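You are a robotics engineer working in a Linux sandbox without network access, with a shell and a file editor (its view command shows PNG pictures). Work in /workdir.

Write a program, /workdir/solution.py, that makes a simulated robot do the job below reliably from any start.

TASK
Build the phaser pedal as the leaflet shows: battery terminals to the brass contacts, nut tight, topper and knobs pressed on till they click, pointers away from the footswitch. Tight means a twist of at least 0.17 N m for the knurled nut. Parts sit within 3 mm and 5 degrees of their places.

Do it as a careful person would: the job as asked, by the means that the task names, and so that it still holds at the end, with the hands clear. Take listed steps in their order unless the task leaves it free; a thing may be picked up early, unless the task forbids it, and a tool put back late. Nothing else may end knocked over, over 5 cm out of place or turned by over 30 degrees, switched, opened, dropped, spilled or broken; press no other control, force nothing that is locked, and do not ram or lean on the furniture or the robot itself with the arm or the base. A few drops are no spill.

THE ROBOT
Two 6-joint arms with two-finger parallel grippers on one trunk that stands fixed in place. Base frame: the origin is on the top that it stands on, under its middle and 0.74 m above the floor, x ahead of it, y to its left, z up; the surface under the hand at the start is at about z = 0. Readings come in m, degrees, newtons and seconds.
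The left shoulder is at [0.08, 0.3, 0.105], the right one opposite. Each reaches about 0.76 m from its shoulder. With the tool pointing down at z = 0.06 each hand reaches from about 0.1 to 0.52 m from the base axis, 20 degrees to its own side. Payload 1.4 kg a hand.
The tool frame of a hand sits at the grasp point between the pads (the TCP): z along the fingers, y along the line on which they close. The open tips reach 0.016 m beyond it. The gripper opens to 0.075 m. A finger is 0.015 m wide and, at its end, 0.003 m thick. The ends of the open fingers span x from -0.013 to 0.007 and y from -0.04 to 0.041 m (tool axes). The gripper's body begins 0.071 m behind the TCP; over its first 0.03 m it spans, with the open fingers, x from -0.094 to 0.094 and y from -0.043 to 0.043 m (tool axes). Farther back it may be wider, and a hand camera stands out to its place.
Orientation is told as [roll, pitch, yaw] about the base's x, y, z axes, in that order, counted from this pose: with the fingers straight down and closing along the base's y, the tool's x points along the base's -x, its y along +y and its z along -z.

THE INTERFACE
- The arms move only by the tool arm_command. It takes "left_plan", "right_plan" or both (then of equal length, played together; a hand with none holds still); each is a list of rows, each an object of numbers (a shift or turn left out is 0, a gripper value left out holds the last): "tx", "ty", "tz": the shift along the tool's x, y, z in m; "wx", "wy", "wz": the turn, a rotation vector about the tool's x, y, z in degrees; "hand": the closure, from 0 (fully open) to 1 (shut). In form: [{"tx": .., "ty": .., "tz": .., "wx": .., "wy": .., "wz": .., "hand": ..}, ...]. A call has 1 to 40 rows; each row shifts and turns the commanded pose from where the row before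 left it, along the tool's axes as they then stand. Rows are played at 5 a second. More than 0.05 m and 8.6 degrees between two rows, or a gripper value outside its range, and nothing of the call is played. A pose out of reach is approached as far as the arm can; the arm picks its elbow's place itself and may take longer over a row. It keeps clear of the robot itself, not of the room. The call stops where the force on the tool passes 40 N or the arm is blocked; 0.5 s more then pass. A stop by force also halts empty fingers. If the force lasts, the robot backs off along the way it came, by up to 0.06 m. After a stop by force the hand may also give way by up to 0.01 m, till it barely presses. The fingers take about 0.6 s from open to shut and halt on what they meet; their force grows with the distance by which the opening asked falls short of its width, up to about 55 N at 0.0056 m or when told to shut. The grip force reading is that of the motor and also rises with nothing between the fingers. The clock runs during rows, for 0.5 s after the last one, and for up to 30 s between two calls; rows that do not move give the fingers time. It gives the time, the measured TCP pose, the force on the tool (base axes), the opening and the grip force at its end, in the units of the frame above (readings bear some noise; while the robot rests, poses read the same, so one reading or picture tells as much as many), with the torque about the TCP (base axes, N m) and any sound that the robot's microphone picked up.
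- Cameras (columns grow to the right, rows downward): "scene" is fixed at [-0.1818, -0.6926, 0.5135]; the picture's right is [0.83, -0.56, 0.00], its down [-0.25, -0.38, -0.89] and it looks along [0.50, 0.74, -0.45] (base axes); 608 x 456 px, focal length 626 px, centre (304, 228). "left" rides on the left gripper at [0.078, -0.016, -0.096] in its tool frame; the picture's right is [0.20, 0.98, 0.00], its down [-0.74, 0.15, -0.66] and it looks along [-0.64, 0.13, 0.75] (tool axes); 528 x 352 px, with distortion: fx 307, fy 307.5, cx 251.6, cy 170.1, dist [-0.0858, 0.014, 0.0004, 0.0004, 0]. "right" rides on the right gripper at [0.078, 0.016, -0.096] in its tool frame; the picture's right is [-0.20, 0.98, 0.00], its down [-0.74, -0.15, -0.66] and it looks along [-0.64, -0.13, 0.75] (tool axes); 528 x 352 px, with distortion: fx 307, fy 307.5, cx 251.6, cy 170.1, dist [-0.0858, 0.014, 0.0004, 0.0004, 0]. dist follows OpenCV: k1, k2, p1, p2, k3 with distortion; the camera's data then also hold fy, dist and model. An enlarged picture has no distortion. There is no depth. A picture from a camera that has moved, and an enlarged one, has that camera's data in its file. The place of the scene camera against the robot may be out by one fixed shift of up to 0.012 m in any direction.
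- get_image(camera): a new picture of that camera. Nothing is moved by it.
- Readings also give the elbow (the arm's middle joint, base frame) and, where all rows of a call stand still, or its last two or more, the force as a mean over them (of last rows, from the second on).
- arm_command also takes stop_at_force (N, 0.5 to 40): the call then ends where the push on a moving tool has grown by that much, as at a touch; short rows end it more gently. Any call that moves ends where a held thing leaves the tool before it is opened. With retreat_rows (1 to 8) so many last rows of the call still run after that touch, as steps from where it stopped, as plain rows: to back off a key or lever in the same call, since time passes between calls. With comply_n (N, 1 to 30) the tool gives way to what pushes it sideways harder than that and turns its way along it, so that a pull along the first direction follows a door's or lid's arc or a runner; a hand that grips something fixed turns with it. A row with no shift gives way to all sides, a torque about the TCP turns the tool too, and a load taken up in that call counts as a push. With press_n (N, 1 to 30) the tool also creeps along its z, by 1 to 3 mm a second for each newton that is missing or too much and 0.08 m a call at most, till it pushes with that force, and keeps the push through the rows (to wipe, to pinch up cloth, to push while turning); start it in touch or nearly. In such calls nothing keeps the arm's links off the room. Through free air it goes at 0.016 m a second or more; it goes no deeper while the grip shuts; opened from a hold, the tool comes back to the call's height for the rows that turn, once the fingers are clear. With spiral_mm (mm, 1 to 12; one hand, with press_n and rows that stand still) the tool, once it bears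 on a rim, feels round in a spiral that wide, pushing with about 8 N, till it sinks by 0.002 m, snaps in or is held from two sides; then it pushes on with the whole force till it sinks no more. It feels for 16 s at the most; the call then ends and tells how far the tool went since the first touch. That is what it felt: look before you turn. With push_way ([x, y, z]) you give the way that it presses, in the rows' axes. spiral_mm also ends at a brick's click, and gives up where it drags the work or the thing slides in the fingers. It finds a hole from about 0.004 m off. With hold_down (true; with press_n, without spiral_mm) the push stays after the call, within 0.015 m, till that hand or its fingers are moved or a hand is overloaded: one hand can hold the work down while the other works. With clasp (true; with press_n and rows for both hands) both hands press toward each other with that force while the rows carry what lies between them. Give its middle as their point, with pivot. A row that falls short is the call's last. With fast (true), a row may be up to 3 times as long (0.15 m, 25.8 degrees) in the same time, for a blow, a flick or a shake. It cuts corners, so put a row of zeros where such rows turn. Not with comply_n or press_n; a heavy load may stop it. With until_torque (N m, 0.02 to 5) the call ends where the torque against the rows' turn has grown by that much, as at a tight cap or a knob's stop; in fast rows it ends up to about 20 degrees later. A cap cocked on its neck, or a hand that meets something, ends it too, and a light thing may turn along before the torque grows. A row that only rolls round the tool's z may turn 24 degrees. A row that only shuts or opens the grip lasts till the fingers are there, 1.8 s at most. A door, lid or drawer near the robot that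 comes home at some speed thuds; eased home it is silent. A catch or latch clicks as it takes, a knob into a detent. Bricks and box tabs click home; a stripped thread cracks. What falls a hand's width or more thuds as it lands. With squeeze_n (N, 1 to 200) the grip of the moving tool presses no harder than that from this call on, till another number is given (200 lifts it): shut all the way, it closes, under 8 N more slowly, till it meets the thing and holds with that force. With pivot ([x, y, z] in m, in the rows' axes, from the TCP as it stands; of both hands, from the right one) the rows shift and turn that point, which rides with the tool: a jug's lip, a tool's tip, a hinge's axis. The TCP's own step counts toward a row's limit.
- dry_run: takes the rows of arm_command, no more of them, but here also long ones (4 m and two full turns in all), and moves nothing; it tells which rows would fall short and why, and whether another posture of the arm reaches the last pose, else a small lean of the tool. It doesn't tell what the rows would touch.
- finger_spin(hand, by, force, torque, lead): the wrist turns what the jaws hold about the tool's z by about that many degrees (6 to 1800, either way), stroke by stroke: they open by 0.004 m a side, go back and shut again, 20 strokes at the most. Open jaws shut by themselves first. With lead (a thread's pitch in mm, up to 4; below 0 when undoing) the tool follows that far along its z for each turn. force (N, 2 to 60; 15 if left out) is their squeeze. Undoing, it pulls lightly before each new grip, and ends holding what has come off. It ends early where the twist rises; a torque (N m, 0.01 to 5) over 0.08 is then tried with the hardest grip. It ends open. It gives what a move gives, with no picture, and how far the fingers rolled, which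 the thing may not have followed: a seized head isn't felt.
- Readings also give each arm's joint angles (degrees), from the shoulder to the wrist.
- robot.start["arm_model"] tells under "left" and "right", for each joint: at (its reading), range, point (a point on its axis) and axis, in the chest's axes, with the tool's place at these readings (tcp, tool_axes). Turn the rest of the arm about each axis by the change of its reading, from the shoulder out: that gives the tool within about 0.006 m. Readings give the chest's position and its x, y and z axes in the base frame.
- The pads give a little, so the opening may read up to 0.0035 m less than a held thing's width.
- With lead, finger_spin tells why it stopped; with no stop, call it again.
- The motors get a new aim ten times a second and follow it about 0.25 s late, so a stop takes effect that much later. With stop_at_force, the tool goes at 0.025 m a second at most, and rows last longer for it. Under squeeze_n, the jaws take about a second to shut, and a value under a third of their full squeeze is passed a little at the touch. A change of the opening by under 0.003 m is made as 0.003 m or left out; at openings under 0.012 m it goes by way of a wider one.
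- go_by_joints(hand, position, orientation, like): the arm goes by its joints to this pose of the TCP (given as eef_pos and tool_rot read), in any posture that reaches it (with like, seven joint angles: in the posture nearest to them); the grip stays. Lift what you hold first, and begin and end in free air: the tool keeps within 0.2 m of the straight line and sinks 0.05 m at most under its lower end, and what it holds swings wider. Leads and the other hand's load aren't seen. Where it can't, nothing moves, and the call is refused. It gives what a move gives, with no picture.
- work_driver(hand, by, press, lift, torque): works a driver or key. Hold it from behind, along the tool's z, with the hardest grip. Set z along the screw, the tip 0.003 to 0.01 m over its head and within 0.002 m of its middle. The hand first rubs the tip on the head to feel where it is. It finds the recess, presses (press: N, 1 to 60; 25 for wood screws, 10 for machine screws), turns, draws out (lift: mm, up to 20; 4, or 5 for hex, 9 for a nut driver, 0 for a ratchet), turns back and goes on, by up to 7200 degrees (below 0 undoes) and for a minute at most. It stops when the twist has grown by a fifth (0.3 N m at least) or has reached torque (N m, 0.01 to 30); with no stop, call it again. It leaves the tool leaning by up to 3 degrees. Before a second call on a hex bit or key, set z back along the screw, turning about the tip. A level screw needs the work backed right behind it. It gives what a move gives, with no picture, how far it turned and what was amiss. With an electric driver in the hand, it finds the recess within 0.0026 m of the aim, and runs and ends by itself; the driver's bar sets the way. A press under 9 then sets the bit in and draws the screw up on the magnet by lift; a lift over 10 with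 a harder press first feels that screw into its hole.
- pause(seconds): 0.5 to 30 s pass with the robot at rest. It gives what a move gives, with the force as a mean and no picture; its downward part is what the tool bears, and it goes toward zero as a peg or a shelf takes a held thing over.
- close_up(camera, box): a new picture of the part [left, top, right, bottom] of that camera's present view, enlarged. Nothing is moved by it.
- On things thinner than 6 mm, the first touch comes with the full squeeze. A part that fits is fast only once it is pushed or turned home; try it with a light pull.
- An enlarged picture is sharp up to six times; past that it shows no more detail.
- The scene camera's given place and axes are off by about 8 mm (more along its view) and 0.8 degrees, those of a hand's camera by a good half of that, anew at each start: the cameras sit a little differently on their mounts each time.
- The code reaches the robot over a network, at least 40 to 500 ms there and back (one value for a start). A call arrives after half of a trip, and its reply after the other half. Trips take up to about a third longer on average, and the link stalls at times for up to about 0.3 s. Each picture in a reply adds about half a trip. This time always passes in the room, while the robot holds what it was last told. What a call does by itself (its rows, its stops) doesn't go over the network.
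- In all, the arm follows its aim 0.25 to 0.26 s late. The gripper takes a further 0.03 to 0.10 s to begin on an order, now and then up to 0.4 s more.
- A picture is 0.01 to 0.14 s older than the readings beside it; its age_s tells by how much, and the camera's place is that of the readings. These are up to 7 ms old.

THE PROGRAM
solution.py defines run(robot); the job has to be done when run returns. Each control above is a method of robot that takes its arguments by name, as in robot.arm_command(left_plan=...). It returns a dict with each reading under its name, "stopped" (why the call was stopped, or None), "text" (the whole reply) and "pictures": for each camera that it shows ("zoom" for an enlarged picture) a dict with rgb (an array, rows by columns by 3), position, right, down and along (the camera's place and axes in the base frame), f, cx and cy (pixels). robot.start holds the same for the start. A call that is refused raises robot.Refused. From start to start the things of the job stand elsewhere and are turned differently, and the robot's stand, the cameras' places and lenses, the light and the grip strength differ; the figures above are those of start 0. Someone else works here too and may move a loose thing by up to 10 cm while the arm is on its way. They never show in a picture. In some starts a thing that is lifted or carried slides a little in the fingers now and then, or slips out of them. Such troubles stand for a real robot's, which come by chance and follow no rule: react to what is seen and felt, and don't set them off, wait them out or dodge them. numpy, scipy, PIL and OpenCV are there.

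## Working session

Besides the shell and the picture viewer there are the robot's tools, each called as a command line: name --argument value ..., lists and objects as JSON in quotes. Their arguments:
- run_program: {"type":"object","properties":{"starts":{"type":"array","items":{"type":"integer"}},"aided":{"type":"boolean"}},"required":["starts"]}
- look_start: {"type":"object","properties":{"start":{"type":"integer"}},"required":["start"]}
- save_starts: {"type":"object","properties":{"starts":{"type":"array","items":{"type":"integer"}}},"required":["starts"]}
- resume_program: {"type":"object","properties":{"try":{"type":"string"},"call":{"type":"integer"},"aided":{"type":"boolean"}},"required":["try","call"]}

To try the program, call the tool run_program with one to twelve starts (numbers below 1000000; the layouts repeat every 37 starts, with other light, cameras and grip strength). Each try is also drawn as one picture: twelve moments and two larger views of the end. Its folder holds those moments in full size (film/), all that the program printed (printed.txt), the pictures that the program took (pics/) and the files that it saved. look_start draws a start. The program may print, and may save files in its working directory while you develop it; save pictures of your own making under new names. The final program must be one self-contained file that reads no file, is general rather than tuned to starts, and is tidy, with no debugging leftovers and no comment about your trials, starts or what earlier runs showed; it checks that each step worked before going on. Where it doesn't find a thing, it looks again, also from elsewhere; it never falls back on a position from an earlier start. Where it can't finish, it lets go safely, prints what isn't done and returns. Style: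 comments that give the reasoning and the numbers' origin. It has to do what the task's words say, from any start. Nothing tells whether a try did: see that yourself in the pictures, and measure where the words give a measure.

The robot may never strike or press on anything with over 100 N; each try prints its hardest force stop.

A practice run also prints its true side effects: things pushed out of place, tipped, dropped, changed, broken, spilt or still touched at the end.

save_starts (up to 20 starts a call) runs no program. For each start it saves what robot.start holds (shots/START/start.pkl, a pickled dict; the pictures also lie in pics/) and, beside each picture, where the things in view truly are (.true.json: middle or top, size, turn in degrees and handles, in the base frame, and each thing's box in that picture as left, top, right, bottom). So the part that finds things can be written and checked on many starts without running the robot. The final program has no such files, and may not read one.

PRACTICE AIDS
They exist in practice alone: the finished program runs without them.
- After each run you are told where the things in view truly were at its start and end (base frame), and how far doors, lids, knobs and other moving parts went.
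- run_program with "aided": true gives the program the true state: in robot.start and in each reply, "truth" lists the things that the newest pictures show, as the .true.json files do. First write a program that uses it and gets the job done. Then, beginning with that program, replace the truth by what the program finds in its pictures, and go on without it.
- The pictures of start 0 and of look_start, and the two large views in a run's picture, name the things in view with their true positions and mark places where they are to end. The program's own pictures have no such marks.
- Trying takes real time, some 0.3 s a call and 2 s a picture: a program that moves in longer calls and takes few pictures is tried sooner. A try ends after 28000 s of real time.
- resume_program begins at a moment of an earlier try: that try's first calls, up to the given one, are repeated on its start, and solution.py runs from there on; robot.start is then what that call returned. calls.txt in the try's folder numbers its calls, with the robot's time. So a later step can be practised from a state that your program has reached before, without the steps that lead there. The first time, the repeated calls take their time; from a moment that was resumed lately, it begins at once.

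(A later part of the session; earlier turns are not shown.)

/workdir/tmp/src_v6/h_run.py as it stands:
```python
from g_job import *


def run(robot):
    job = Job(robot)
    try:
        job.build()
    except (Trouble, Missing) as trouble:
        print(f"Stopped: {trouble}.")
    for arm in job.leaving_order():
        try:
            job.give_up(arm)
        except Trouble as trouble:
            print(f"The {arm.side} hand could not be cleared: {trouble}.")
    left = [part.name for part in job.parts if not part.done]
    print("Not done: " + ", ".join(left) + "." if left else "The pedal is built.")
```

```bash
cd /workdir && cat src/f_eyes.py src/h_run.py src/z_dev.py; cat tmp/exp.py
```

```text
from d_parts import *
from e_arm import *


# ---------------------------------------------------------------------------------------------
# Seeing: a shape is slid over a picture till it locks on, then fitted in all six freedoms.
# ---------------------------------------------------------------------------------------------

def pixel_rates(picture, camera, at, points):
    """How these points of a thing move in the picture (N x 2 x 6) with each step of its pose."""
    arms = points @ at[:3, :3].T
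    local = apply(inv(camera), arms + at[:3, 3])
    slope = np.stack([camera[:3, k] - local[:, k, None] / local[:, 2:] * camera[:3, 2] for k in (0, 1)], 1)
    slope *= picture.f / local[:, 2, None, None]
    return np.concatenate([slope, np.radians(np.cross(arms[:, None], slope))], 2)


class Sighting:
    """One thing in one picture, expected at a pose with a doubt (6 x 6) as the camera sees it."""

    def __init__(self, picture, shape, expected, doubt, screens):
        self.picture, self.shape, self.screens = picture, shape, screens
        self.camera = picture.camera.pose()
        self.expected, self.doubt, self.at = expected, doubt + 1e-6 * np.eye(6), expected
        self.rough, self.match, self.length, self.whole = -1.0, 0.0, 0.0, 1.0

    def outline(self, spacing=4.0):
        return Outline(self.picture, self.camera, self.shape, self.at, self.screens, spacing)

    def surprise(self):
        step = gap(self.at, self.expected)
        return step @ np.linalg.solve(self.doubt, step)

    def merit(self):
        return self.match - self.surprise() / 400

    def lock(self, most=40):
        """Tries all likely shifts in the picture, for a few likely changes of size and turn."""
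        outline = self.outline(5.0)
        if len(outline.points) < 8:
            return self
        some = slice(None, None, 1 + len(outline.points) // 160)
        pixels, weights, normals = outline.pixels[some], outline.weights[some], outline.normals[some]
        rates = pixel_rates(self.picture, self.camera, self.at, outline.points[some])
        shift = rates.mean(0)
        shift_doubt = shift @ self.doubt @ shift.T
        to_step = self.doubt @ shift.T @ np.linalg.inv(shift_doubt)

        # The ways in which the outline may still change once its shift is given, largest first.
        values, vectors = np.linalg.eigh(self.doubt - to_step @ shift @ self.doubt)
        root = vectors * np.sqrt(np.maximum(values, 0))
        across = np.einsum("nk,nkj->nj", normals, rates) @ root
        _, sizes, ways = np.linalg.svd(across / np.sqrt(len(across)), full_matrices=False)
        # The edge maps forgive 2 pixels, so changes are tried 3 pixels apart.
        grids = [np.arange(-n, n + 1) * 3 / max(size, 1e-6) for size in sizes[:3] for n in [min(int(0.9 * size), 5)]]
        changes = np.stack(np.meshgrid(*grids), -1).reshape(-1, 3)
        changes = changes[np.argsort((changes ** 2).sum(1))[:most]]

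        here = shift @ gap(self.at, self.expected)
        reach = np.clip(np.ceil(3.5 * np.sqrt(np.diag(shift_doubt)) / 2), 2, MARGIN).astype(int)
        shifts = 2.0 * np.stack(np.meshgrid(*[np.arange(-n, n + 1) for n in reach]), -1)
        unlikely = np.einsum("...i,ij,...j", shifts + here, np.linalg.inv(shift_doubt), shifts + here)
        maps = self.picture.edge_maps()
        turns = np.round(np.arctan2(normals[:, 1], normals[:, 0]) / np.pi * 8).astype(int) % 8
        self.length = outline.length(self.picture)
        best, share = -np.inf, min(1.0, 2 * self.length / outline.whole) ** 0.5
        for change in changes:
            step = root @ ways[:3].T @ change
            corners = np.clip(np.round((pixels + rates @ step - 0.5) / 2), 0, self.picture.size // 2 - 1)
            score = np.zeros(unlikely.shape, np.float32)
            for (u, v), turn, weight in zip(corners.astype(int) + MARGIN - reach, turns, weights / weights.sum()):
                score += np.float32(weight) * maps[turn, v:v + len(score), u:u + score.shape[1]]
            # A tenth more of the outline on edges outweighs a pose that is three deviations off.
            score = score * share - (unlikely + change @ change) / 90
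            spot = np.unravel_index(score.argmax(), score.shape)
            if score[spot] > best:
                best, best_step = score[spot], step + to_step @ shifts[spot]
        self.rough, self.at = float(best), nudge(self.at, best_step)
        return self

    def fit(self, spreads=(2.5, 1.5, 1.0)):
        """Draws the outline onto the nearest edges, heeding nearer ones (pixels) each round."""
        picture, firmness = self.picture, np.linalg.inv(self.doubt)
        for spread in spreads:
            outline = self.outline()
            if len(outline.points) < 8:
                self.match = self.length = 0.0
                return self
            scale = outline.depth / picture.f       # millimetres a pixel
            spread = np.maximum(spread, 0.15 / scale)
            outline.find_edges(picture, int(np.ceil(2.5 * spread.max())))
            # An edge is good to a third of a pixel and a tenth of a millimetre, and errs alike along 5 mm.
            worth = np.minimum(4 * scale / 5, 1) / (0.35 ** 2 + (0.1 / scale) ** 2)
            for _ in range(4):
                miss, weight = outline.match(picture.project(self.camera, apply(self.at, outline.points))[0], spread)
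                rates = np.einsum("nk,nkj->nj", outline.normals,
                                  pixel_rates(picture, self.camera, self.at, outline.points))
                self.sureness = rates.T @ (rates * (weight * worth)[:, None])
                pull = rates.T @ (weight * worth * miss) + firmness @ gap(self.expected, self.at)
                self.at = nudge(self.at, np.linalg.solve(self.sureness + firmness, pull))
        self.match = weight.sum() / outline.weights.sum()       # the share of the outline that lies on edges
        self.length, self.whole = outline.length(picture), outline.whole
        return self


class Thing(Frame):
    """A part of the kit. It rides on nothing, on a hand or on the pedal's base."""

    def __init__(self, belief, name, kind, arm=None, on=None, seat=None):
        super().__init__(belief, None, np.eye(4), np.ones(6))
        self.name, self.kind, self.arm = name, kind, arm
        self.on, self.seat = on, seat       # the part that takes it, and its pose there
        self.found = self.fast = self.done = False      # fast: clicked on or on its thread, not to be lifted again
        self.fallen = False                 # whether it may lie any way up
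        self.home = self.last = None        # where it was first seen, and where it was when it was lost
        self.awkward = []                   # the poses from which it could not be fitted, though it stood upright

    def goal(self):
        return self.on.pose() @ self.seat

    def corners(self):
        return apply(self.pose(), self.kind.shape.corners())

    def miss(self):
        """The step from its seat to where it is, in the axes of the part that takes it."""
        return gap(inv(self.on.pose()) @ self.pose(), self.seat)

    def lose(self, fallen=False):
        self.hand_to(None, np.ones(6))
        self.found, self.fallen, self.last = False, self.fallen or fallen, self.pose()

    def play(self):
        """How far it may have moved unseen: shoved over the table, slid along the fingers, or settled in its seat."""
        if self.parent is None:
            return np.array([5, 5, 0, 0, 0, 4])
        return np.array([1.2, 0.4, 4, 1.5, 4, 1.5] if isinstance(self.parent, Arm) else [1.5, 1.5, 2.5, 4, 4, 4])

    def stand(self, at, spread, turn_spread):
        """Starts afresh, upright at about this place and heading: on its tray, or perhaps on the table."""
        height, height_spread = self.kind.stands
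        self.put(None, pose((*at[:2, 3], height), yaw_of(at)), [spread, spread, height_spread, 0.15, 0.15, turn_spread])


CUBE = np.array(list(product(np.linspace(-1, 1, 5), repeat=3)))


def likeness(logs, colour):
    """From 0 to 1, how like a colour these are. The spreads cover colour casts, and shadows in brightness."""
    values = np.stack([logs[..., 0] - logs[..., 1], logs[..., 2] - logs[..., 1], logs[..., 1]], -1)
    off = (values[..., None, :] - np.reshape(colour, (-1, 3))) / (0.13, 0.17, 0.45)
    return np.exp(-0.5 * (off ** 2).sum(-1).min(-1)).astype(np.float32)


class Eyes:
    """Finds things in the hand cameras' pictures and keeps the belief up to date with them."""

    GOOD_MATCH = 0.58       # a right fit has 0.7 to 0.85 of its outline on edges, a wrong one 0.2 to 0.5

    def __init__(self, belief, arms, things):
        self.belief, self.arms, self.things = belief, arms, things

    def others(self, thing):
        return [other for other in self.things if other.found and other is not thing]

    def screens(self, thing):
        """All that may hide a thing. The fingers are taken a little larger, as their shape is known less well."""
        return [(gripper_shape(arm.span()), arm.pose(), 0.8) for arm in self.arms] + \
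               [(other.kind.shape, other.pose(), 0.15) for other in self.others(thing)]

    def learn(self, frame, camera, sighting, trust=1.0):
        """Hands a fit to the belief. A distance that is told from a size is no better than that size: 0.1 mm."""
        ray = sighting.at[:3, 3] - sighting.camera[:3, 3]
        flaws = np.diag([0.03, 0.03, 0.03, 0.1, 0.1, 0.1]) ** 2
        flaws[:3, :3] += np.outer(ray, ray) * (0.001 + 0.1 / np.ptp(sighting.shape.corners(), axis=0).max()) ** 2
        firmness = np.linalg.inv(sighting.doubt)
        soften = trust * np.linalg.inv(np.eye(6) + sighting.sureness @ flaws)
        pull = (sighting.sureness + firmness) @ gap(sighting.at, sighting.expected)
        sureness = soften @ sighting.sureness
        seen = inv(sighting.camera) @ nudge(sighting.expected, np.linalg.solve(sureness + firmness, soften @ pull))
        self.belief.learn(frame.rates_from(camera), sureness, lambda: gap(camera.pose() @ seen, frame.pose()))

    def see_fingers(self, arm, picture):
        """The empty fingers show how the camera sits on its hand."""
        sighting = Sighting(picture, gripper_shape(arm.opening), arm.pose(), arm.doubt_from(arm.camera), [])
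        if sighting.lock().fit().match > self.GOOD_MATCH:
            self.learn(arm, arm.camera, sighting, trust=0.1)
        trace(f"   fingers {arm.side} {sighting.match:.2f} s{sighting.surprise():.0f} {gap(arm.camera.local, arm.told_mount)}")  #DEV

    def sight(self, picture, thing, moved=(0,) * 6):
        """Fits a thing where it is believed to be, give or take what it may have moved on its parent.
        None where too little of that place is in view."""
        rates = thing.rates()[:, thing.slot] * moved
        doubt = thing.doubt_from(picture.camera) + rates @ rates.T
        sighting = Sighting(picture, thing.kind.shape, thing.pose(), doubt, self.screens(thing))
        outline = sighting.outline()
        # A small piece will do to follow a thing, but could lock on to something else from farther off.
        vague = np.sqrt(np.trace(doubt[:3, :3])) > 5
        if outline.length(picture) < max(30, (0.4 if vague else 0.08) * outline.whole):
            return None
        if vague:
            sighting.lock()
        return sighting.lock().fit()

    def see(self, picture, thing):
        """Whether the picture shows a thing about where it is believed to be; None where it cannot tell."""
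        sighting = self.sight(picture, thing)
        if sighting is None:
            return None
        # Some edges still match when a thing has been shoved or has slid, so a middling fit has to stand a contest.
        # Not so with a part in the other hand, of which the fingers may leave only a strip in view.
        if sighting.merit() < 0.72 and (thing.parent not in self.arms or thing.parent is picture.camera.parent):
            rival = self.sight(picture, thing, thing.play())
            if rival: trace(f"     rival {thing.name} {sighting.match:.2f} s{sighting.surprise():.0f} -> {rival.match:.2f} s{rival.surprise():.0f} len {rival.length:.0f} d{gap(rival.at, rival.expected)}{' SWITCH' if rival.merit() > max(sighting.merit() + 0.09, self.GOOD_MATCH + 0.04) else ''}")  #DEV
            if rival and rival.merit() > max(sighting.merit() + 0.09, self.GOOD_MATCH + 0.04):
                thing.loosen(thing.play())
                sighting = rival
        good = bool(sighting.match > self.GOOD_MATCH and sighting.surprise() < 60)
        trace(f"   see {thing.name} {picture.camera.parent.side[0]}{picture.number} {sighting.rough:.2f}/{sighting.match:.2f} s{sighting.surprise():.0f} len {sighting.length:.0f} d{gap(sighting.at, sighting.expected)}{'' if good else ' FAILED'}", picture, sighting)  #DEV
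        if good:
            self.learn(thing, picture.camera, sighting)
            if thing.parent is None and thing.last is None:
                thing.home = thing.pose()       # at first sight, the arm's own errors were not yet known
        return good

    def look(self, arm, *things, round_about=None):
        """Takes a picture, enlarged on some points or else on the first thing, and follows the things in it."""
        if round_about is None:
            round_about = things[0].corners()
        margin = 6 + 2 * np.sqrt(np.trace(things[0].doubt_from(arm.camera)[:3, :3]))
        picture = arm.picture(arm.box_round(round_about, margin))
        return [self.see(picture, thing) for thing in things]

    def colour_map(self, picture, thing):
        """For every other pixel: where a thing would be that shows there, how like its colour the pixel is,
        and how many such pixels make a millimetre. What is out of reach or behind a hand does not count."""
        kind, camera = thing.kind, picture.camera.pose()
        pixels = np.stack(np.meshgrid(*[np.arange(0, n, 2) for n in picture.size]), -1)
        rays = np.dstack([(pixels - picture.centre) / picture.f, np.ones(pixels.shape[:2])]) @ camera[:3, :3].T
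        depth = (kind.stands[0] + kind.mark[2] - camera[2, 3]) / np.minimum(rays[..., 2], -1e-3)
        places = camera[:3, 3] + rays * depth[..., None]
        free = (places[..., 0] > 80) & (places[..., 0] < 480) & (np.abs(places[..., 1]) < 430)
        for shape, at, _ in self.screens(thing)[:len(self.arms)]:
            free[free] = ~shape.hides(apply(inv(at), camera[:3, 3]), apply(inv(at), places[free]), 1.0)
        scale = picture.f / np.median(depth[free]) / 2 if free.any() else 1.0
        return places, likeness(picture.log[::2, ::2], kind.colour) * free, scale

    def spots(self, thing, places, like, wide):
        """The places, likeliest first, of patches of a thing's colour that are about so many pixels wide."""
        score = cv2.GaussianBlur(like, (0, 0), wide / 4) - 0.7 * cv2.GaussianBlur(like, (0, 0), wide)
        # Round things are quick to try, and a cream knob on its pale tray stands out little.
        for _ in range(6 if thing.kind.period else 25):
< truncated lines 252-285 >
....camera, places)[0])
            # A face that is seen at a glancing angle tells nothing.
            shown &= ~kind.shape.hides(apply(inv(at), eye), apply(inv(at), places + 3 * unit(eye - places)), 0.5)
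            for shape, other, _ in sighting.screens:
                shown &= ~shape.hides(apply(inv(other), eye), apply(inv(other), places), 2.0)
            dark, plain = np.median(self.colours(sighting, at, points[:, None] + CUBE * 1.5)[..., 0], 1).reshape(2, -1)
            trace(f"       d {dark - plain} {shown.astype(int)}", level=4)  #DEV
            scores.append(np.where(dark < plain - 0.3, 1, -1)[shown.reshape(2, -1).all(0)].sum())
        trace(f"       dark {np.array(scores)}", level=3)  #DEV
        return turns[np.argmax(scores)] if max(scores) > max(sorted(scores)[-2], -1) else None

    def identify(self, kind, sighting, share):
        """Whether a fitted thing has its colour over some share, and its marks; these turn the fit the right way."""
        patch = self.colours(sighting, sighting.at, kind.mark + CUBE * kind.patch / 3)
        like = likeness(patch, kind.colour)
        trace(f"       colour {np.quantile(like, [0.75, 0.85, 0.95])} {np.median(patch[np.argsort(-like)[:20]] @ np.array([[1, 0, 0], [-1, -1, 1], [0, 1, 0]]), 0)}", level=3)  #DEV
        turn = np.eye(4)
        if kind.dark:
            turn = self.dark_turn(kind, sighting)
        elif kind.pointer and sighting.at[:3, 2] @ unit(sighting.camera[:3, 3] - sighting.at[:3, 3]) > 0.3:
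            turn = self.pointer_turn(kind, sighting)
        if turn is None or np.quantile(like, 1 - share) < 0.25:
            return False
        if not np.allclose(turn, np.eye(4)):
            sighting.at = sighting.expected = sighting.at @ turn
            sighting.fit()
        return True

    def guesses(self, picture, thing):
        """Fits of a thing, standing upright and turned any way, at the spots of its colour; the best first."""
        kind, screens, fits = thing.kind, self.screens(thing), []
        places, like, scale = self.colour_map(picture, thing)
        for place in self.spots(thing, places, like, kind.patch * scale):
            tries = []
            for turn in np.arange(0, kind.period, 12) if kind.period else [0]:
                at = pose(place, turn) @ pose(-np.array(kind.mark))
                thing.stand(at, kind.patch / 3, 4)
                doubt = thing.doubt_from(picture.camera)
                tries.append(Sighting(picture, kind.shape, thing.pose(), doubt, screens).lock(most=9))
            # A part that is nearly alike when turned gives several peaks; each of them gets a fit.
            rough = np.array([sighting.rough for sighting in tries])
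            fits += [tries[k] for k in np.nonzero(rough >= np.maximum(np.roll(rough, 1), np.roll(rough, -1)))[0]]
        good = []
        for sighting in sorted(fits, key=lambda s: -s.rough)[:7 if kind.period else 12]:
            sighting.lock().fit()
            known = self.identify(kind, sighting, 0.15)
            trace(f"     try {thing.name} {sighting.rough:.2f}/{sighting.match:.2f} {sighting.length / sighting.whole:.2f} {known} {sighting.at[:3, 3]} {yaw_of(sighting.at):.0f}", level=2)  #DEV
            if (known and sighting.match > self.GOOD_MATCH and sighting.length > 0.7 * sighting.whole
                    and tilt_of(sighting.at) < 20):
                good.append(sighting)
        return sorted(good, key=lambda s: -s.match - s.rough)

    def search(self, arm, picture, thing):
        """Looks for a thing anywhere in a picture. What seems to be it is made sure of in an enlargement."""
        thing.found, tried = False, []
        if thing.fallen:
            return self.search_fallen(arm, picture, thing)
        for guess in self.guesses(picture, thing):
            if len(tried) > 1 or any(norm(guess.at[:2, 3] - place) < 15 for place in tried):
                continue
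            tried.append(guess.at[:2, 3])
            near = arm.picture(arm.box_round(apply(guess.at, thing.kind.shape.corners()), 12))
            for best in self.guesses(near, thing)[:1]:
                if best.match > self.GOOD_MATCH + 0.05 and best.rough > 0.25:
                    best.at = best.at @ pose(yaw=wrap(yaw_of(best.at), thing.kind.period or 360) - yaw_of(best.at))
                    thing.stand(best.at, 50, 10)
                    best.expected, best.doubt = thing.pose(), thing.doubt_from(arm.camera)
                    self.learn(thing, arm.camera, best.fit((1.5, 1.0)))
                    trace(f"   found {thing.name} {arm.side[0]}{near.number} {best.rough:.2f}/{best.match:.2f} at {thing.pose()[:3, 3]} {yaw_of(thing.pose()):.1f}", near, best)  #DEV
                    thing.found = True
                    thing.home = thing.pose() if thing.home is None else thing.home
                    return True
        return False

    def floors(self, eye, ray):
        """The heights of what a thing seen along this ray may lie on: table, tray or base plate, or the shell's top."""
        heights = [5.0]
        for other in self.things:
            if other.found and other.kind is SHELL:
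                top = other.pose()[2, 3] + SHELL_HEIGHT
                x, y, _ = apply(inv(other.pose()), eye + ray * (top + 8 - eye[2]) / ray[2])
                heights += [top] * bool(abs(x) < 80 and abs(y) < 37)
        return heights

    def fallen_guesses(self, picture, thing, place):
        """Fits of a thing that lies any way up on the line of sight to a place; the best first."""
        kind, screens, eye = thing.kind, self.screens(thing), picture.camera.pose()[:3, 3]
        points, ray = np.vstack(kind.shape.solids), place - eye
        tries = []
        for floor, tilt, spin, turn in product(self.floors(eye, ray), kind.tilts, range(0, 360, 45), range(0, 360, 15)):
            # It may lean any way on something, but it lies on one of its four sides. Many ways look alike.
            if ((spin % 90 and tilt > 30) or (spin and (tilt % 180 == 0 or kind.period < 360))
                    or (turn and tilt % 180 == 0 and not kind.period)):
                continue
            at = pose(yaw=turn, pitch=tilt) @ pose(yaw=spin) @ pose(-np.array(kind.mark))
            at[:3, 3] += eye + ray * (floor - apply(at, points)[:, 2].min() - eye[2]) / ray[2]
            doubt = np.diag(np.square([kind.patch / 3, kind.patch / 3, 3 + kind.patch / 8, 8, 8, 6]))
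            tries.append(Sighting(picture, kind.shape, at, doubt, screens).lock(most=3))
        good = []
        # Seen edge-on, a part has a short outline, which matches by chance more easily.
        for sighting in sorted(tries, key=lambda s: -s.rough * s.length ** 0.5)[:25]:
            sighting.expected = sighting.at
            sighting.lock().fit((4.0, 2.5, 1.5, 1.0))
            known = tilt_of(sighting.at) < max(kind.tilts) + 25 and self.identify(kind, sighting, 0.06)
            trace(f"     fallen {thing.name} {sighting.rough:.2f}/{sighting.match:.2f} {sighting.length:.0f} {sighting.length / sighting.whole:.2f} {known} {sighting.at[:3, 3]} t{tilt_of(sighting.at):.0f} y{yaw_of(sighting.at):.0f}", level=2)  #DEV
            if known and sighting.match > self.GOOD_MATCH + 0.08 and sighting.length > 0.5 * sighting.whole:
                good.append(sighting)
        # The two ends of a round part on its side look nearly alike; the way it was last left tips the scale.
        lay = np.zeros(2) if thing.last is None else thing.last[:2, 2]
        return sorted(good, key=lambda s: (0.5 - s.match - 0.04 * lay @ s.at[:2, 2]) * s.length)

    def blobs(self, picture, thing, reach):
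        """The middles of the patches of a thing's colour, whatever their shape; the nearest to where it fell first."""
        places, like, scale = self.colour_map(picture, thing)
        blobs = []
        for place in self.spots(thing, places, like, min(thing.kind.patch, 20) * scale):
            for _ in range(4):
                weights = like ** 2 * (np.linalg.norm(places - place, axis=2) < 1.2 * reach)
                place = np.tensordot(weights, places, 2) / (weights.sum() + 1e-9)
            if all(norm(place - other) > reach / 2 for other in blobs):
                blobs.append(place)
        if thing.last is None:
            return blobs
        # What falls on a tray bounces a few centimetres, and someone may move it by ten.
        ways = {norm(place[:2] - thing.last[:2, 3]): place for place in blobs}
        return [ways[way] for way in sorted(ways) if way < 250]

    def search_fallen(self, arm, picture, thing):
        """Looks closely at the likeliest patches for a thing that may lie any way up."""
        reach = np.ptp(thing.kind.shape.corners(), axis=0).max() / 2
        for place in self.blobs(picture, thing, reach)[:2 if thing.kind.period else 4]:
            near = arm.picture(arm.box_round(place[None], reach + 18))
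            for best in self.fallen_guesses(near, thing, place)[:1]:
                thing.put(None, best.at, [50, 50, 10, 10, 10, 10])
                best.expected, best.doubt = thing.pose(), thing.doubt_from(arm.camera)
                self.learn(thing, arm.camera, best.fit((1.5, 1.0)))
                trace(f"   found fallen {thing.name} {arm.side[0]}{near.number} {best.rough:.2f}/{best.match:.2f} at {thing.pose()[:3, 3]} t{tilt_of(thing.pose()):.0f} y{yaw_of(thing.pose()):.1f}", near, best)  #DEV
                thing.found = True
                return True
        return False
from g_job import *


def run(robot):
    job = Job(robot)
    try:
        job.build()
    except Exception as trouble:        # whatever has gone wrong, the hands are still to let go and draw back
        print(f"Stopped: {trouble}.")
    for arm in job.leaving_order():
        try:
            job.give_up(arm)
        except Trouble as trouble:
            print(f"The {arm.side} hand could not be cleared: {trouble}.")
    left = [part.name for part in job.parts if not part.done]
    print("Not done: " + ", ".join(left) + "." if left else "The pedal is built.")
# development harness
import pickle, os, time, io, traceback
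np.set_printoptions(precision=2, suppress=True, linewidth=220)
DEV = dict(calls=0, pics=0, t=0.0, log=[], level=1, ov={}, truth={})
NM = {'pedal base': 'base', 'pedal jack': 'jack', 'block battery': 'battery', 'phaser circuit board': 'board', 'pedal shell': 'shell', 'knurled nut': 'nut', 'footswitch topper': 'topper', 'pointer knob': 'knob'}


def trace(msg, picture=None, sighting=None, level=1):
    if level <= DEV['level']:
        line = f"{DEV['calls']:3d} {DEV['t']:5.1f} {msg}"
        if not DEV.get('offline'):
            with open('trace.txt', 'a') as f:
                print(line, file=f)
        if DEV.get('offline') or not msg.startswith((' ', 'CHECK')):
            print(line, flush=True)
    if picture is not None and not DEV.get('offline'):
        DEV['log'].append(('fit', picture.number, msg, sighting.camera, sighting.at, sighting.outline(3.0).pixels.astype(np.float32), [k for k, v in globals().items() if isinstance(v, Kind) and v.shape is sighting.shape][:1], [(None if not isinstance(s, Shape) else ([k for k, v in globals().items() if isinstance(v, Kind) and v.shape is s] or [float(np.ptp(np.vstack(s.solids[:1] + s.solids[4:5])[:, 1]) - 12.84)])[0], a, g) for s, a, g in sighting.screens]))


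class Recorder:
    def __init__(self, robot):
        self.robot, self.start, self.Refused = robot, robot.start, robot.Refused

    def __getattr__(self, name):
        def call(**k):
            try:
                r = getattr(self.robot, name)(**k)
            except self.robot.Refused as e:
                trace(f'REFUSED {name} {e}')
                raise
            DEV['calls'] += 1
            DEV['t'] = r.get('time_s', DEV['t'])
            lite = {a: b for a, b in r.items() if a != 'pictures'}
            if name == 'close_up':
                DEV['pics'] += 1
                r['pictures']['zoom']['number'] = DEV['pics']
                lite['zoom'] = {a: b for a, b in r['pictures']['zoom'].items() if a != 'rgb'}
            elif name != 'dry_run':
                extra = [l for l in r['text'].split('\n') if l.strip() and not l.startswith(('time_s', 'left_', 'right_', 'chest')) and 'joints allow' not in l]
                opts = ' '.join(f'{a}={b}' for a, b in k.items() if not a.endswith('_plan') and a != 'push_way')
                side = k.get('hand') or ('left' if 'left_plan' in k else 'right')
                if opts or r['stopped'] or extra or DEV['level'] > 1:
                    trace(f"      {name} {opts} F{np.array(r[side + '_force'])} M{np.array(r[side + '_moment'])} w{1000 * r[side + '_gripper_width']:.1f} {r['stopped']} | {' '.join(extra)[:400]}")
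            for t in r.get('truth') or []:
                if t['name'] in NM:
                    DEV['truth'].setdefault(DEV['calls'], []).append(t)
            DEV['log'].append(('call', name, k, lite))
            return r
        return call


class Pk(pickle.Pickler):
    def persistent_id(self, o):
        if isinstance(o, Recorder):
            return 'ROBOT'
        if isinstance(o, (type, Kind)):
            for k, v in globals().items():
                if v is o:
                    return k


def checkpoint(job, name):
    trace(f'CHECKPOINT {name} at call {DEV["calls"]}')
    if not DEV.get('offline'):
        with open(f'ck{DEV["calls"]}.pkl', 'wb') as f:
            Pk(f).dump((job, name, DEV['calls']))


def restore(robot, path):
    class Up(pickle.Unpickler):
        def persistent_load(self, k):
            return robot if k == 'ROBOT' else globals()[k]
    job, name, DEV['calls'] = Up(open(path, 'rb')).load()
    return job


def show_truth(*names):
    if DEV['truth']:
        k = max(DEV['truth'])
        trace('TRUTH ' + ' | '.join(f"{NM[t['name']]} {np.array(t['centre']) * 1000} z{t['foot_top_z'][0] * 1000:.0f} y{t['yaw']:.0f} t{t['tilt']}" + ''.join(f' {a}={b}' for a, b in t.items() if a not in ('name', 'centre', 'size', 'yaw', 'tilt', 'foot_top_z', 'box')) for t in DEV['truth'][k] if not names or NM[t['name']] in names))


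final_run = run


def run(robot):
    t0 = time.time()
    robot = Recorder(robot)
    try:
        main(robot)
    except Exception:
        print(traceback.format_exc())
    finally:
        print('real', time.time() - t0, 'cpu', time.process_time())
        if not DEV.get('offline'):
            pickle.dump((robot.start, DEV['log']), open('log.pkl', 'wb'))


def truth(*names):
    t = DEV['truth'].get(max(DEV['truth'])) if DEV['truth'] else []
    return ' '.join(f"{NM[x['name']]} {np.array(x['centre']) * 1000} z{x['foot_top_z'][0] * 1000:.0f}-{x['foot_top_z'][1] * 1000:.0f} y{x['yaw']:.0f} t{x['tilt']}" for x in t if NM[x['name']] in names)


def extra(r):
    return ' '.join(l[:100] for l in r['text'].split('\n') if l.strip() and not l.startswith(('time_s', 'left_', 'right_', 'chest')) and 'joints allow' not in l)
def main(robot):
    final_run(robot)
```

```bash
cd /workdir && sed -n 236,356p src/g_job.py
```

```text
        levels = np.vstack([np.linspace(solid[:4], solid[4:], 5) for solid in hand.solids])
        points = apply(tool, np.linspace(levels, np.roll(levels, 1, 1), 4, endpoint=False).reshape(-1, 3))
        # The leaflet's foot is some 180 mm beyond the pedal's middle, and it leans back by 35 degrees.
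        reach = np.vstack([points, apply(tool, CAMERA_BOX)]) @ (1, 0, -0.7)
        others = self.eyes.others(thing)
        return not (reach.max() > self.base.home[0, 3] + 160
                    or any(other.kind.shape.shades(other.pose(), points, margin, 1) for other in others)
                    or any(self.lands_on_others(thing, shape, tool, margin) for shape in (hand, BRACKET)))

    def has_failed(self, tool):
        """Whether a pick went wrong along the same line (to 12 mm and 25 degrees) and at a lean within 40 degrees."""
        steps = [pose((0, 0, -TIP)) @ inv(failed) @ tool @ pose((0, 0, TIP)) for failed in self.failed]
        return any(norm(step[:3, 3]) < 12 and abs(step[1, 1]) > 0.9 and tilt_of(step) < 40 for step in steps)

    def can_take(self, thing, grip, at):
        """Whether the hand reaches a part at this pose, with a margin to its neighbours like that to the part."""
        tool = at @ grip.tool
        return (not self.has_failed(tool) and grip.arm.reaches(tool, lifted(tool, 35))
                and self.room_for(thing, tool, grip.opening(), grip.spare / 4))

    def grip_for(self, thing):
        """The plainest grip that can take a part where it is and bring it to its seat; None where there is none."""
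        kind, arm = thing.kind, thing.arm
        at, goal = thing.pose(), lifted(thing.goal(), kind.rest)
        hold, width = kind.holds[-1 if thing.fallen else 0]
        ways = product(kind.turns, (0,) if kind is NUT else range(-10, 31, 5), (14, 10, 7, 5))
        for turn, lean, spare in sorted(ways, key=lambda way: abs(way[1]) + 0.1 * abs(way[0]) + 150 / way[2]):
            # A leaning finger's corner comes lower than its middle, by up to 7.6 mm times the sine.
            tips = hold + 7.6 * abs(np.sin(np.radians(lean))) * UP + np.clip(lean, 0, 10) * np.array(kind.dodge)
            grip = Grip(arm, hand_pose(tips, turn, -lean) @ pose((0, 0, -TIP)), width, spare)
            take, leave = at @ grip.tool, goal @ grip.tool
            # Between the knobs the fingers need room to open. Where shifting a part has not helped, they may brush.
            opening, margin = (width + 8, spare / 7 - 0.5) if kind.snaps else (width, 0)
            # The reach above the seat is for the look before the part goes in, and for the arm's sag.
            if (tilt_of(at) < 30 and arm.reaches(leave, lifted(leave, kind.entry + 22))
                    and self.can_take(thing, grip, at)
                    and self.room_for(thing, leave, opening, margin - min(len(thing.awkward), 3))
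                    and self.gets_to(arm, lifted(take, 35), take, lifted(take, -3))):
                trace(f"  grip {thing.name} {turn} {lean} {spare}")   #DEV
                return grip
        return None

    def come_down(self, thing, grip):
        """Comes down round a part in stages and looks each time. Returns the step that is left to the grip's pose."""
        arm = grip.arm
        for _ in range(8):
            if self.eyes.look(arm, thing)[0] is False:
                thing.lose()
                raise Trouble(f"the {thing.name} is no longer where it was")
            tool = thing.pose() @ grip.tool
            miss, across = gap(tool, arm.pose())[:3], tool[:3, 1]
            trace(f"  pick {thing.name}: miss {miss} F {arm.push}")   #DEV
            # The tray may keep the fingertips from going as low as they would.
            if arm.push > arm.TOUCH or (norm(miss[:2]) < 1.5 and (abs(miss[2]) < 1 or (miss[2] > -6 and arm.push > 3))):
                break
            # The fingers pass the part's top only once they are in line, and along its sides even where it leans.
            above = thing.corners()[:, 2].max() - apply(tool, (0, 0, TIP))[2] + 8
            if -miss[2] < above - 8 or (-miss[2] < above + 8 and abs(across @ miss) < max(grip.spare / 2 - 1.5, 1.2)):
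                above = 0
            way = UP - across * across[2]
            arm.go(nudge(tool, np.r_[above * way / way[2], 0, 0, 0]), pace=15)
        return miss

    def fetch(self, thing, grip):
        """Goes over a part, makes sure that it and its neighbours are still there, and picks it up."""
        arm = grip.arm
        self.travel(arm, thing.pose() @ grip.tool, grip.opening())
        self.look_round(arm, self.loose(arm))
        if not (thing.found and self.can_take(thing, grip, thing.pose())):
            raise Trouble(f"the {thing.name} or its neighbour is no longer where it was")
        if norm(gap(self.aloft(arm, thing.pose() @ grip.tool), arm.pose())) > 15:
            self.travel(arm, thing.pose() @ grip.tool)
        self.failed.append(thing.pose() @ grip.tool)        # till it has worked
        miss = self.come_down(thing, grip)
        if miss[2] > -6:
            arm.stay(opening=0, squeeze_n=thing.kind.squeeze)
        trace(f"  gripped {thing.name}: opening {arm.opening:.1f}")   #DEV
        if not -4.5 < arm.opening - grip.width < 3:
            arm.stay(opening=grip.opening())
            arm.go(self.aloft(arm, arm.pose()))
            thing.lose(fallen=True)
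            raise Trouble(f"the fingers did not get hold of the {thing.name}")
        self.failed.pop()
        # The jaws shove it to their middle and turn it square to them.
        thing.hand_to(arm, [0.4, 0.4 + abs(arm.pose()[:3, 1] @ miss), 0.3, 1.0, 1.0, 1.5])
        arm.load, arm.load_width = thing, grip.width
        self.eyes.look(arm, thing)
        trace(f"  held {thing.name}: {gap(thing.local, inv(grip.tool))}")   #DEV

    # -- Shifting a part that cannot be fitted from where or how it lies ----------------------

    def clear_places(self, thing):
        """Places on a part's tray, between those at which parts were first seen; the most open first."""
        homes = [part.home[:2, 3] for part in self.parts if part.arm is thing.arm and part.home is not None]
        others = [other.pose() for other in self.eyes.others(thing)]
        # The rails on which the board stood remain in its tray.
        others += [self.board.home] * (self.board.home is not None) + thing.awkward
        places = [(a + b) / 2 for a, b in combinations_with_replacement(homes, 2)]
        return sorted(places, key=lambda place: -min(norm(place - at[:2, 3]) for at in others))[:6]

    @staticmethod
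    def landing(kind, tool, lean):
        """What is left to put right when a hand that holds a part so lets go at this lean: 100 for each quarter turn
        by which the part comes to lie off upright, and the degrees through which it has to topple."""
        length, _, height = np.ptp(apply(pose(yaw=-yaw_of(tool)), np.vstack(kind.shape.solids)), axis=0)
        tipping = np.degrees(np.arctan2(length, height))        # rolled any further, it falls on its side
        roll = tilt_of(hand_pose((0, 0, 0), 0, lean) @ inv(tool))
        quarters = int(roll + 10 > tipping) + int(roll + 10 > 180 - tipping)       # 10 degrees are for safety
        return 100 * quarters + abs(roll - 90 * quarters)

    def set_downs(self, thing, grip, lean):
        """Poses in which a hand that leans so can bring a part down on its tray, the best first."""
        points, middle = np.vstack(thing.kind.shape.solids), thing.kind.shape.corners().mean(0)
        upright, poses = self.landing(thing.kind, grip.tool, lean) < 100, []
        for (rank, place), turn in product(enumerate(self.clear_places(thing)), range(0, 360, 15)):
            at = hand_pose((0, 0, 0), turn, lean) @ inv(grip.tool)
            at[:3, 3] += np.r_[place - apply(at, middle)[:2], TRAY - apply(at, points)[:, 2].min()]
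            # Upright, it is to be turned as in its seat. Otherwise the pinch is to point at the shoulder,
            # for then the wrist can lean either way about it.
            if upright:
                off = wrap(turn - yaw_of(grip.tool) - yaw_of(thing.goal()), thing.kind.period or 15)
```

```bash
cd /workdir && cat src/e_arm.py src/c_belief.py
```

```text
from b_edges import *
from c_belief import *


# ---------------------------------------------------------------------------------------------
# The arms.
# ---------------------------------------------------------------------------------------------

class Trouble(Exception):
    """A step could not be done."""


def camera_pose(data):
    out = pose(1000 * np.array(data["position"]))
    out[:3, :3] = Rotation.from_matrix(np.c_[data["right"], data["down"], data["along"]]).as_matrix()
    return out


WIDEST = 75.0       # the gripper's opening
TIP = 16.0          # how far the fingertips reach beyond the TCP


class Arm(Uncertain):
    """One arm. Its true pose is its reading, corrected by six joint offsets and by the momentary slack."""

    JOINTS = [0, 1, 3, 4, 5, 6]     # the third of the seven readings is not a joint
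    # Friction lets each joint rest about this far (degrees) behind its aim, either way.
    PLAY = np.array([0.13, 0.25, 0.25, 0.22, 0.20, 0.15])
    # The joints act as springs of 80 and 10 N m a radian: their lag against the force read under a steady push.
    STIFFNESS = np.radians([80, 80, 80, 10, 10, 10])
    # What constant offsets leave unexplained: backlash and bending, which change as the arm moves.
    SLACK = np.array([0.9, 0.9, 0.9, 0.25, 0.25, 0.25])
    TOUCH = 5.0     # newtons; in free air, friction alone reads as an upward push of up to 4

    def __init__(self, robot, belief, side):
        self.robot, self.belief, self.side = robot, belief, side
        self.sign = 1 if side == "left" else -1
        start = robot.start
        model, chest = start["arm_model"][side], 1000 * np.array(start["chest position"])
        self.zero = np.array(model["at"])[self.JOINTS]
        self.range = np.array(model["range"])[self.JOINTS]
        self.points = chest + 1000 * np.array(model["point"])[self.JOINTS]
        axes = np.array(model["axis"])[self.JOINTS]
        self.axes = axes / np.linalg.norm(axes, axis=1, keepdims=True)
        self.home = pose(chest + 1000 * np.array(model["tcp"]))
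        self.home[:3, :3] = Rotation.from_matrix(np.array(model["tool_axes"]).T).as_matrix()

        # The tool is said to lie 2 to 6 degrees from its reading: about 2 degrees a joint.
        self.offsets, self.slack = np.zeros(6), np.zeros(6)
        self.offset_slot = belief.claim(np.full(6, 2.0), self.correct_offsets)
        self.slack_slot = belief.claim(self.SLACK, self.correct_slack)
        self.q = self.zero
        self.take(start)
        self.aim = self.q
        self.load, self.load_width, self.heard = None, 0.0, []

        self.lens = start["pictures"][side]
        self.told_mount = inv(self.chain(self.q)[0]) @ camera_pose(self.lens)
        self.camera = Frame(belief, self, self.told_mount, [6, 6, 6, 0.6, 0.6, 0.6])

    def correct_offsets(self, step):
        self.offsets = self.offsets + step

    def correct_slack(self, step):
        self.slack = self.slack + step

    def chain(self, q):
        """The tool's pose at these joint angles, and how it moves per degree of each joint."""
        link, points, axes = np.eye(4), [], []
        for point, axis, angle in zip(self.points, self.axes, np.radians(q - self.zero)):
            points.append(apply(link, point))
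            axes.append(link[:3, :3] @ axis)
            turn = np.eye(4)
            turn[:3, :3] = cv2.Rodrigues(axis * angle)[0]
            turn[:3, 3] = point - turn[:3, :3] @ point
            link = link @ turn
        tool = link @ self.home
        return tool, np.c_[np.radians(np.cross(axes, tool[:3, 3] - points)), axes].T

    def solve(self, tool, q):
        """The joint angles near q that give this pose, and how far they miss it."""
        for _ in range(40):
            now, rates = self.chain(q)
            miss = gap(tool, now)
            if norm(miss) < 1e-3:
                break
            step = np.linalg.solve(rates.T @ rates + 1e-3 * np.eye(6), rates.T @ miss)
            q = q + step * min(1, 20 / np.abs(step).max())
        return wrap(q), norm(miss)

    def pose(self):
        return nudge(self.chain(self.q + self.offsets)[0], self.slack)

    def rates(self):
        out = np.zeros((6, len(self.belief.cov)))
        out[:, self.offset_slot] = self.chain(self.q + self.offsets)[1]
        out[:, self.slack_slot] = np.eye(6)
        return out

    def swing_to(self, place):
        """The heading from the shoulder to a place."""
        x, y = place[:2] - self.points[0, :2]
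        return np.degrees(np.arctan2(y, x))

    def joints_for(self, tool, margin=0.0):
        """The joint readings at which the tool truly has this pose; None where it is out of reach."""
        # The search starts from the rest posture, swung toward the goal with the wrist rolled to suit.
        swing = self.swing_to(tool[:3, 3])
        guess = np.r_[-self.sign * swing, self.zero[1:5], self.sign * wrap(yaw_of(tool) - swing)]
        q, miss = self.solve(nudge(tool, -self.slack), guess)
        q = q - self.offsets
        inside = np.all((q > self.range[:, 0] + margin) & (q < self.range[:, 1] - margin))
        return q if miss < 0.1 and inside else None

    def reaches(self, *tools):
        """Plans keep two degrees from the joints' ends, for the corrections that later pictures bring."""
        return all(self.joints_for(tool, 2.0) is not None for tool in tools)

    def take(self, reply):
        """Takes in the readings. The farther the arm has moved, the less holds of its slack."""
        roll, pitch, yaw = reply[self.side + "_tool_rot"]
        q = self.solve(hand_pose(1000 * np.array(reply[self.side + "_eef_pos"]), yaw, pitch, roll),
                       np.array(reply[self.side + "_joint angles"])[self.JOINTS])[0]
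        self.forget(np.exp(-(8 + np.abs(q - self.q).sum()) / 150))      # the 8 stands for the reading's own noise
        self.q = q
        self.opening = 1000 * reply[self.side + "_gripper_width"]
        self.push, self.twist = reply[self.side + "_force"][2], reply[self.side + "_moment"][2]

    def forget(self, kept):
        self.slack = self.slack * kept
        self.belief.fade(self.slack_slot, kept, self.SLACK * np.sqrt(1 - kept ** 2))

    def span(self):
        """The true gap between the fingers; on a load the pads give, and it reads less."""
        return self.opening if self.load is None else max(self.opening, self.load_width)

    def box_round(self, points, margin):
        """The box of the camera's view that holds these points with a margin (mm) round them."""
        lens, size = self.lens, np.array(self.lens["rgb"].shape[1::-1])
        local = apply(inv(self.camera.pose()), points)
        if local[:, 2].min() < 30:
            return None
        flat = np.clip(local[:, :2] / local[:, 2:], -1.3, 1.3)
        flat = flat * (1 + lens["dist"][0] * (flat ** 2).sum(1, keepdims=True))
        pixels = lens["f"] * flat + (lens["cx"], lens["cy"])
        wanted = np.ptp(pixels, axis=0) + 2 * margin * lens["f"] / local[:, 2].mean()
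        half = size / 2 * np.clip((wanted / size).max(), 1 / 5.5, 1)       # sharp up to six times
        middle = np.clip((pixels.min(0) + pixels.max(0)) / 2, half, size - half)
        return np.r_[middle - half, middle + half]

    def picture(self, box=None):
        """The hand camera's view, or a box of it, without distortion."""
        self.forget(0.99)       # even at rest the joints creep, by some tenths of a millimetre a minute
        height, width = self.lens["rgb"].shape[:2]
        box = [0, 0, width, height] if box is None else [int(round(v)) for v in box]
        return Picture(self.call(self.robot.close_up, camera=self.side, box=box)["pictures"]["zoom"], self.camera)

    def rows(self, path):
        """One row for each set of joint aims. Rows count from the last aim, not from where the arm is."""
        rows, last = [], self.chain(self.aim)[0]
        for q in path:
            now = self.chain(q)[0]
            step = inv(last) @ now
            turn = Rotation.from_matrix(step[:3, :3]).as_rotvec(degrees=True)
            rows.append(dict(zip(("tx", "ty", "tz", "wx", "wy", "wz"), map(float, np.r_[step[:3, 3] / 1000, turn]))))
            last = now
        return rows

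    def call(self, control, rows=None, **arguments):
        if rows is not None:
            arguments[self.side + "_plan"] = rows
        try:
            return control(**arguments)
        except self.robot.Refused as refusal:
            raise Trouble(f"a call for the {self.side} arm was refused ({refusal})") from refusal

    def clears(self, *tools):
        """Whether the arm can pass through these poses without meeting the robot's body; only the robot knows that."""
        aims = [self.aim] + [self.joints_for(tool) for tool in tools]
        if any(q is None for q in aims):
            return False
        path = [q for a, b in zip(aims, aims[1:]) for q in np.linspace(a, b, 2 + int(np.abs(b - a).max() / 25))[1:]]
        text = self.call(self.robot.dry_run, self.rows(path))["text"]
        trace(f"   dry {text[:260]}")   #DEV
        return "fall short" not in text

    def play(self, path, opening=None, **options):
        rows = self.rows(path)
        if opening is not None:
            rows[0]["hand"] = float(np.clip(1 - opening / WIDEST, 0, 1))
        reply = self.call(self.robot.arm_command, rows, **options)
        self.take(reply)
        self.aim = self.q if reply["stopped"] else path[-1]
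        self.heard += [line for line in reply["text"].splitlines() if line.startswith("heard")]
        # The pads give by 3.5 mm at most; fingers that have closed further than that have lost their hold.
        if self.load is not None and self.opening < self.load_width - 6:
            lost, self.load = self.load, None
            lost.lose(fallen=True)
            raise Trouble(f"the {lost.name} slipped out of the fingers")
        return reply

    def run(self, path, opening=None, **options):
        """Plays a path of any length and comes to rest."""
        path = path + path[-1:]
        for first in range(0, len(path), 40):
            reply = self.play(path[first:first + 40], opening, **options)
            if reply["stopped"]:
                break
        return reply

    def stay(self, rows=1, opening=None, **options):
        return self.play([self.aim] * rows, opening, **options)

    def route(self, tools, pace):
        """Joint aims, one a row, through these true poses at no more than pace (mm a row)."""
        path, begin, last, lag = [], self.pose(), self.q, self.aim - self.q
        for tool in tools:
            end = self.joints_for(tool)
            if end is None:
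                raise Trouble(f"the {self.side} hand cannot reach {tool[:3, 3].round()}")
            step = gap(tool, begin)
            # The aim leads each joint by its play, in the direction in which that joint has to go.
            moving = np.clip((end - last) / 0.15, -1, 1)
            lead = self.PLAY * moving + np.clip(lag, -self.PLAY, self.PLAY) * (1 - np.abs(moving))
            # A row may turn by 8.6 degrees; the eased middle of a leg is 1.3 times as fast as its mean.
            rates = np.array([self.chain(q)[1] @ (end + lead - last - lag) for q in np.linspace(last, end, 5)])
            shift, turn = np.linalg.norm(rates.reshape(-1, 2, 3), axis=2).max(0)
            count = max(2, int(np.ceil(1.3 * max(shift / pace, turn / 7.8))))
            share = np.cumsum(np.minimum(np.sin(np.pi * (np.arange(count) + 0.5) / count), 0.7))
            for part in share / share[-1]:
                q = last + part * (end - last)
                # The TCP lies 44 mm off the wrist's axis; it keeps to a straight line, except in a wide swing.
                if norm(step[3:]) < 15 or norm(step[:3]) < 30:
                    midway = self.chain(q + self.offsets)[0]
                    midway[:3, 3] = begin[:3, 3] + part * step[:3] - self.slack[:3]
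                    q = self.solve(midway, q + self.offsets)[0] - self.offsets
                path.append(q + lag + (lead - lag) * part)
            begin, last, lag = tool, end, lead
        return path

    def go(self, *tools, pace=35.0, opening=None, **options):
        """Moves through these true poses in free air."""
        reply = self.run(self.route(tools, pace), opening, **options)
        # Unless the hand has met something, more lag than friction explains is sag; the next move makes up for it.
        if self.push < self.TOUCH:
            self.aim = self.q + np.clip(self.aim - self.q, -1.5 * self.PLAY, 1.5 * self.PLAY)
        if reply["stopped"] or "leant on" in reply["text"] or norm(gap(tools[-1], self.pose())[:3]) > 25:
            raise Trouble(f"the {self.side} hand was held up on its way")

    def bearing(self, q, force):
        """How far beyond q the joints must aim for the tool to push straight down, without leaning or sliding."""
        return -force * np.degrees(self.chain(q + self.offsets)[1][2]) / 1000 / self.STIFFNESS

    def press(self, tool, force, pace=5.0, **options):
        """Moves the aim at pace (mm a row) to where the tool would push that hard at this true pose."""
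        q = self.joints_for(tool)
        if q is None:
            raise Trouble(f"the {self.side} hand cannot reach {tool[:3, 3].round()}")
        return self.ease(q + self.bearing(q, force), pace, **options)

    def ease(self, aim, pace, **options):
        way = norm(gap(self.chain(aim)[0], self.chain(self.aim)[0]))
        return self.run(list(np.linspace(self.aim, aim, 2 + int(way / pace)))[1:], **options)

    def relax(self, opening=None):
        """Takes the push off, and only then opens the fingers."""
        if np.any(np.abs(self.aim - self.q) > 2 * self.PLAY):
            self.ease(self.q, 8.0)
        return self.stay(1, opening)

    def roll(self, begin, by, twirl, force=0.0, **options):
        """Turns the tool about its own axis from the true pose begin, at twirl degrees a row, pushing with a force."""
        count = int(np.ceil(abs(by) / twirl)) + 1
        share = np.cumsum(np.r_[0, 0.5, np.ones(count - 2), 0.5])
        aims = [self.joints_for(begin @ pose(yaw=turn)) for turn in by * share / share[-1]]
        if any(q is None for q in aims):
            raise Trouble(f"the {self.side} hand cannot turn that far")
        lead = self.PLAY * np.clip(np.gradient(aims, axis=0) / 0.05, -1, 1)
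        path = np.array([q + ahead + self.bearing(q, force) for q, ahead in zip(aims, lead)])
        # What differs at the outset is made up over the first rows.
        path += np.outer(np.maximum(1 - np.arange(len(path)) / min(4, count), 0), self.aim - path[0])
        return self.run(list(path[1:]), fast=twirl > 8, **options)
from a_geom import *


# ---------------------------------------------------------------------------------------------
# What is believed about the arms, the cameras and the things: one Kalman filter for all of it.
# Since the errors are tied together, a part's place as seen from a hand is known much better
# than the place of either, and every picture also calibrates the arm that took it.
# ---------------------------------------------------------------------------------------------

class Belief:
    def __init__(self):
        self.cov = np.zeros((0, 0))
        self.owners = []

    def claim(self, spread, correct):
        """Adds six unknowns with these standard deviations; correct(step) applies a change to them."""
        slot = slice(len(self.cov), len(self.cov) + 6)
        self.cov = np.pad(self.cov, (0, 6))
        self.owners.append((slot, correct))
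        self.fade(slot, 0, spread)
        return slot

    def fade(self, slot, kept, spread):
        """Keeps a share of what is known of six unknowns and adds fresh doubt."""
        self.cov[slot] *= kept
        self.cov[:, slot] *= kept
        self.cov[slot, slot] += np.diag(np.square(spread))

    def learn(self, rates, sureness, miss):
        """Takes in a fitted pose. miss() is the step still wanting to it, sureness the fit's information."""
        tied = self.cov @ rates.T
        doubt = rates @ tied
        for _ in range(3):      # repeated, because turns of a few degrees are not quite linear
            step = tied @ np.linalg.solve(doubt + 1e-9 * np.eye(len(doubt)), miss())
            for slot, correct in self.owners:
                correct(step[slot])
        self.cov -= tied @ np.linalg.solve(np.eye(len(doubt)) + sureness @ doubt, sureness) @ tied.T
        self.cov = (self.cov + self.cov.T) / 2


def lever(arm):
    """How a step of a body shows at a point that lies by arm from its origin."""
    out = np.eye(6)
    out[:3, 3:] = np.radians(np.cross(np.eye(3), arm)).T
    return out


class Uncertain:
    """Something with a pose(), and with rates() that tell how this changes with each unknown of the belief."""

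    def rates_from(self, other):
        """The rates of its pose as another sees it."""
        return self.rates() - lever(self.pose()[:3, 3] - other.pose()[:3, 3]) @ other.rates()

    def doubt_from(self, other):
        rates = self.rates_from(other)
        return rates @ self.belief.cov @ rates.T


class Frame(Uncertain):
    """Something that stands free or rides on a parent."""

    def __init__(self, belief, parent, local, spread):
        self.belief, self.parent, self.local = belief, parent, local
        self.slot = belief.claim(spread, self.correct)

    def correct(self, step):
        self.local = nudge(self.local, step)

    def pose(self):
        return self.local if self.parent is None else self.parent.pose() @ self.local

    def rates(self):
        if self.parent is None:
            out = np.zeros((6, len(self.belief.cov)))
            out[:, self.slot] = np.eye(6)
            return out
        on = self.parent.pose()
        out = lever(on[:3, :3] @ self.local[:3, 3]) @ self.parent.rates()
        out[:, self.slot] += np.kron(np.eye(2), on[:3, :3])
        return out

    def put(self, parent, local, spread):
        """Starts afresh from a new pose."""
        self.parent, self.local = parent, local
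        self.belief.fade(self.slot, 0, spread)

    def hand_to(self, parent, spread):
        """Stays where it is, give or take the spread, but rides on another parent from now on."""
        before, now = self.rates(), self.pose()
        self.parent, self.local = parent, now if parent is None else inv(parent.pose()) @ now
        after = self.rates()
        own = after[:, self.slot].copy()
        after[:, self.slot] = 0
        change = np.eye(len(self.belief.cov))
        change[self.slot] = own.T @ (before - after)
        self.belief.cov = change @ self.belief.cov @ change.T
        self.loosen(spread)

    def loosen(self, spread):
        self.belief.fade(self.slot, 1, spread)
```

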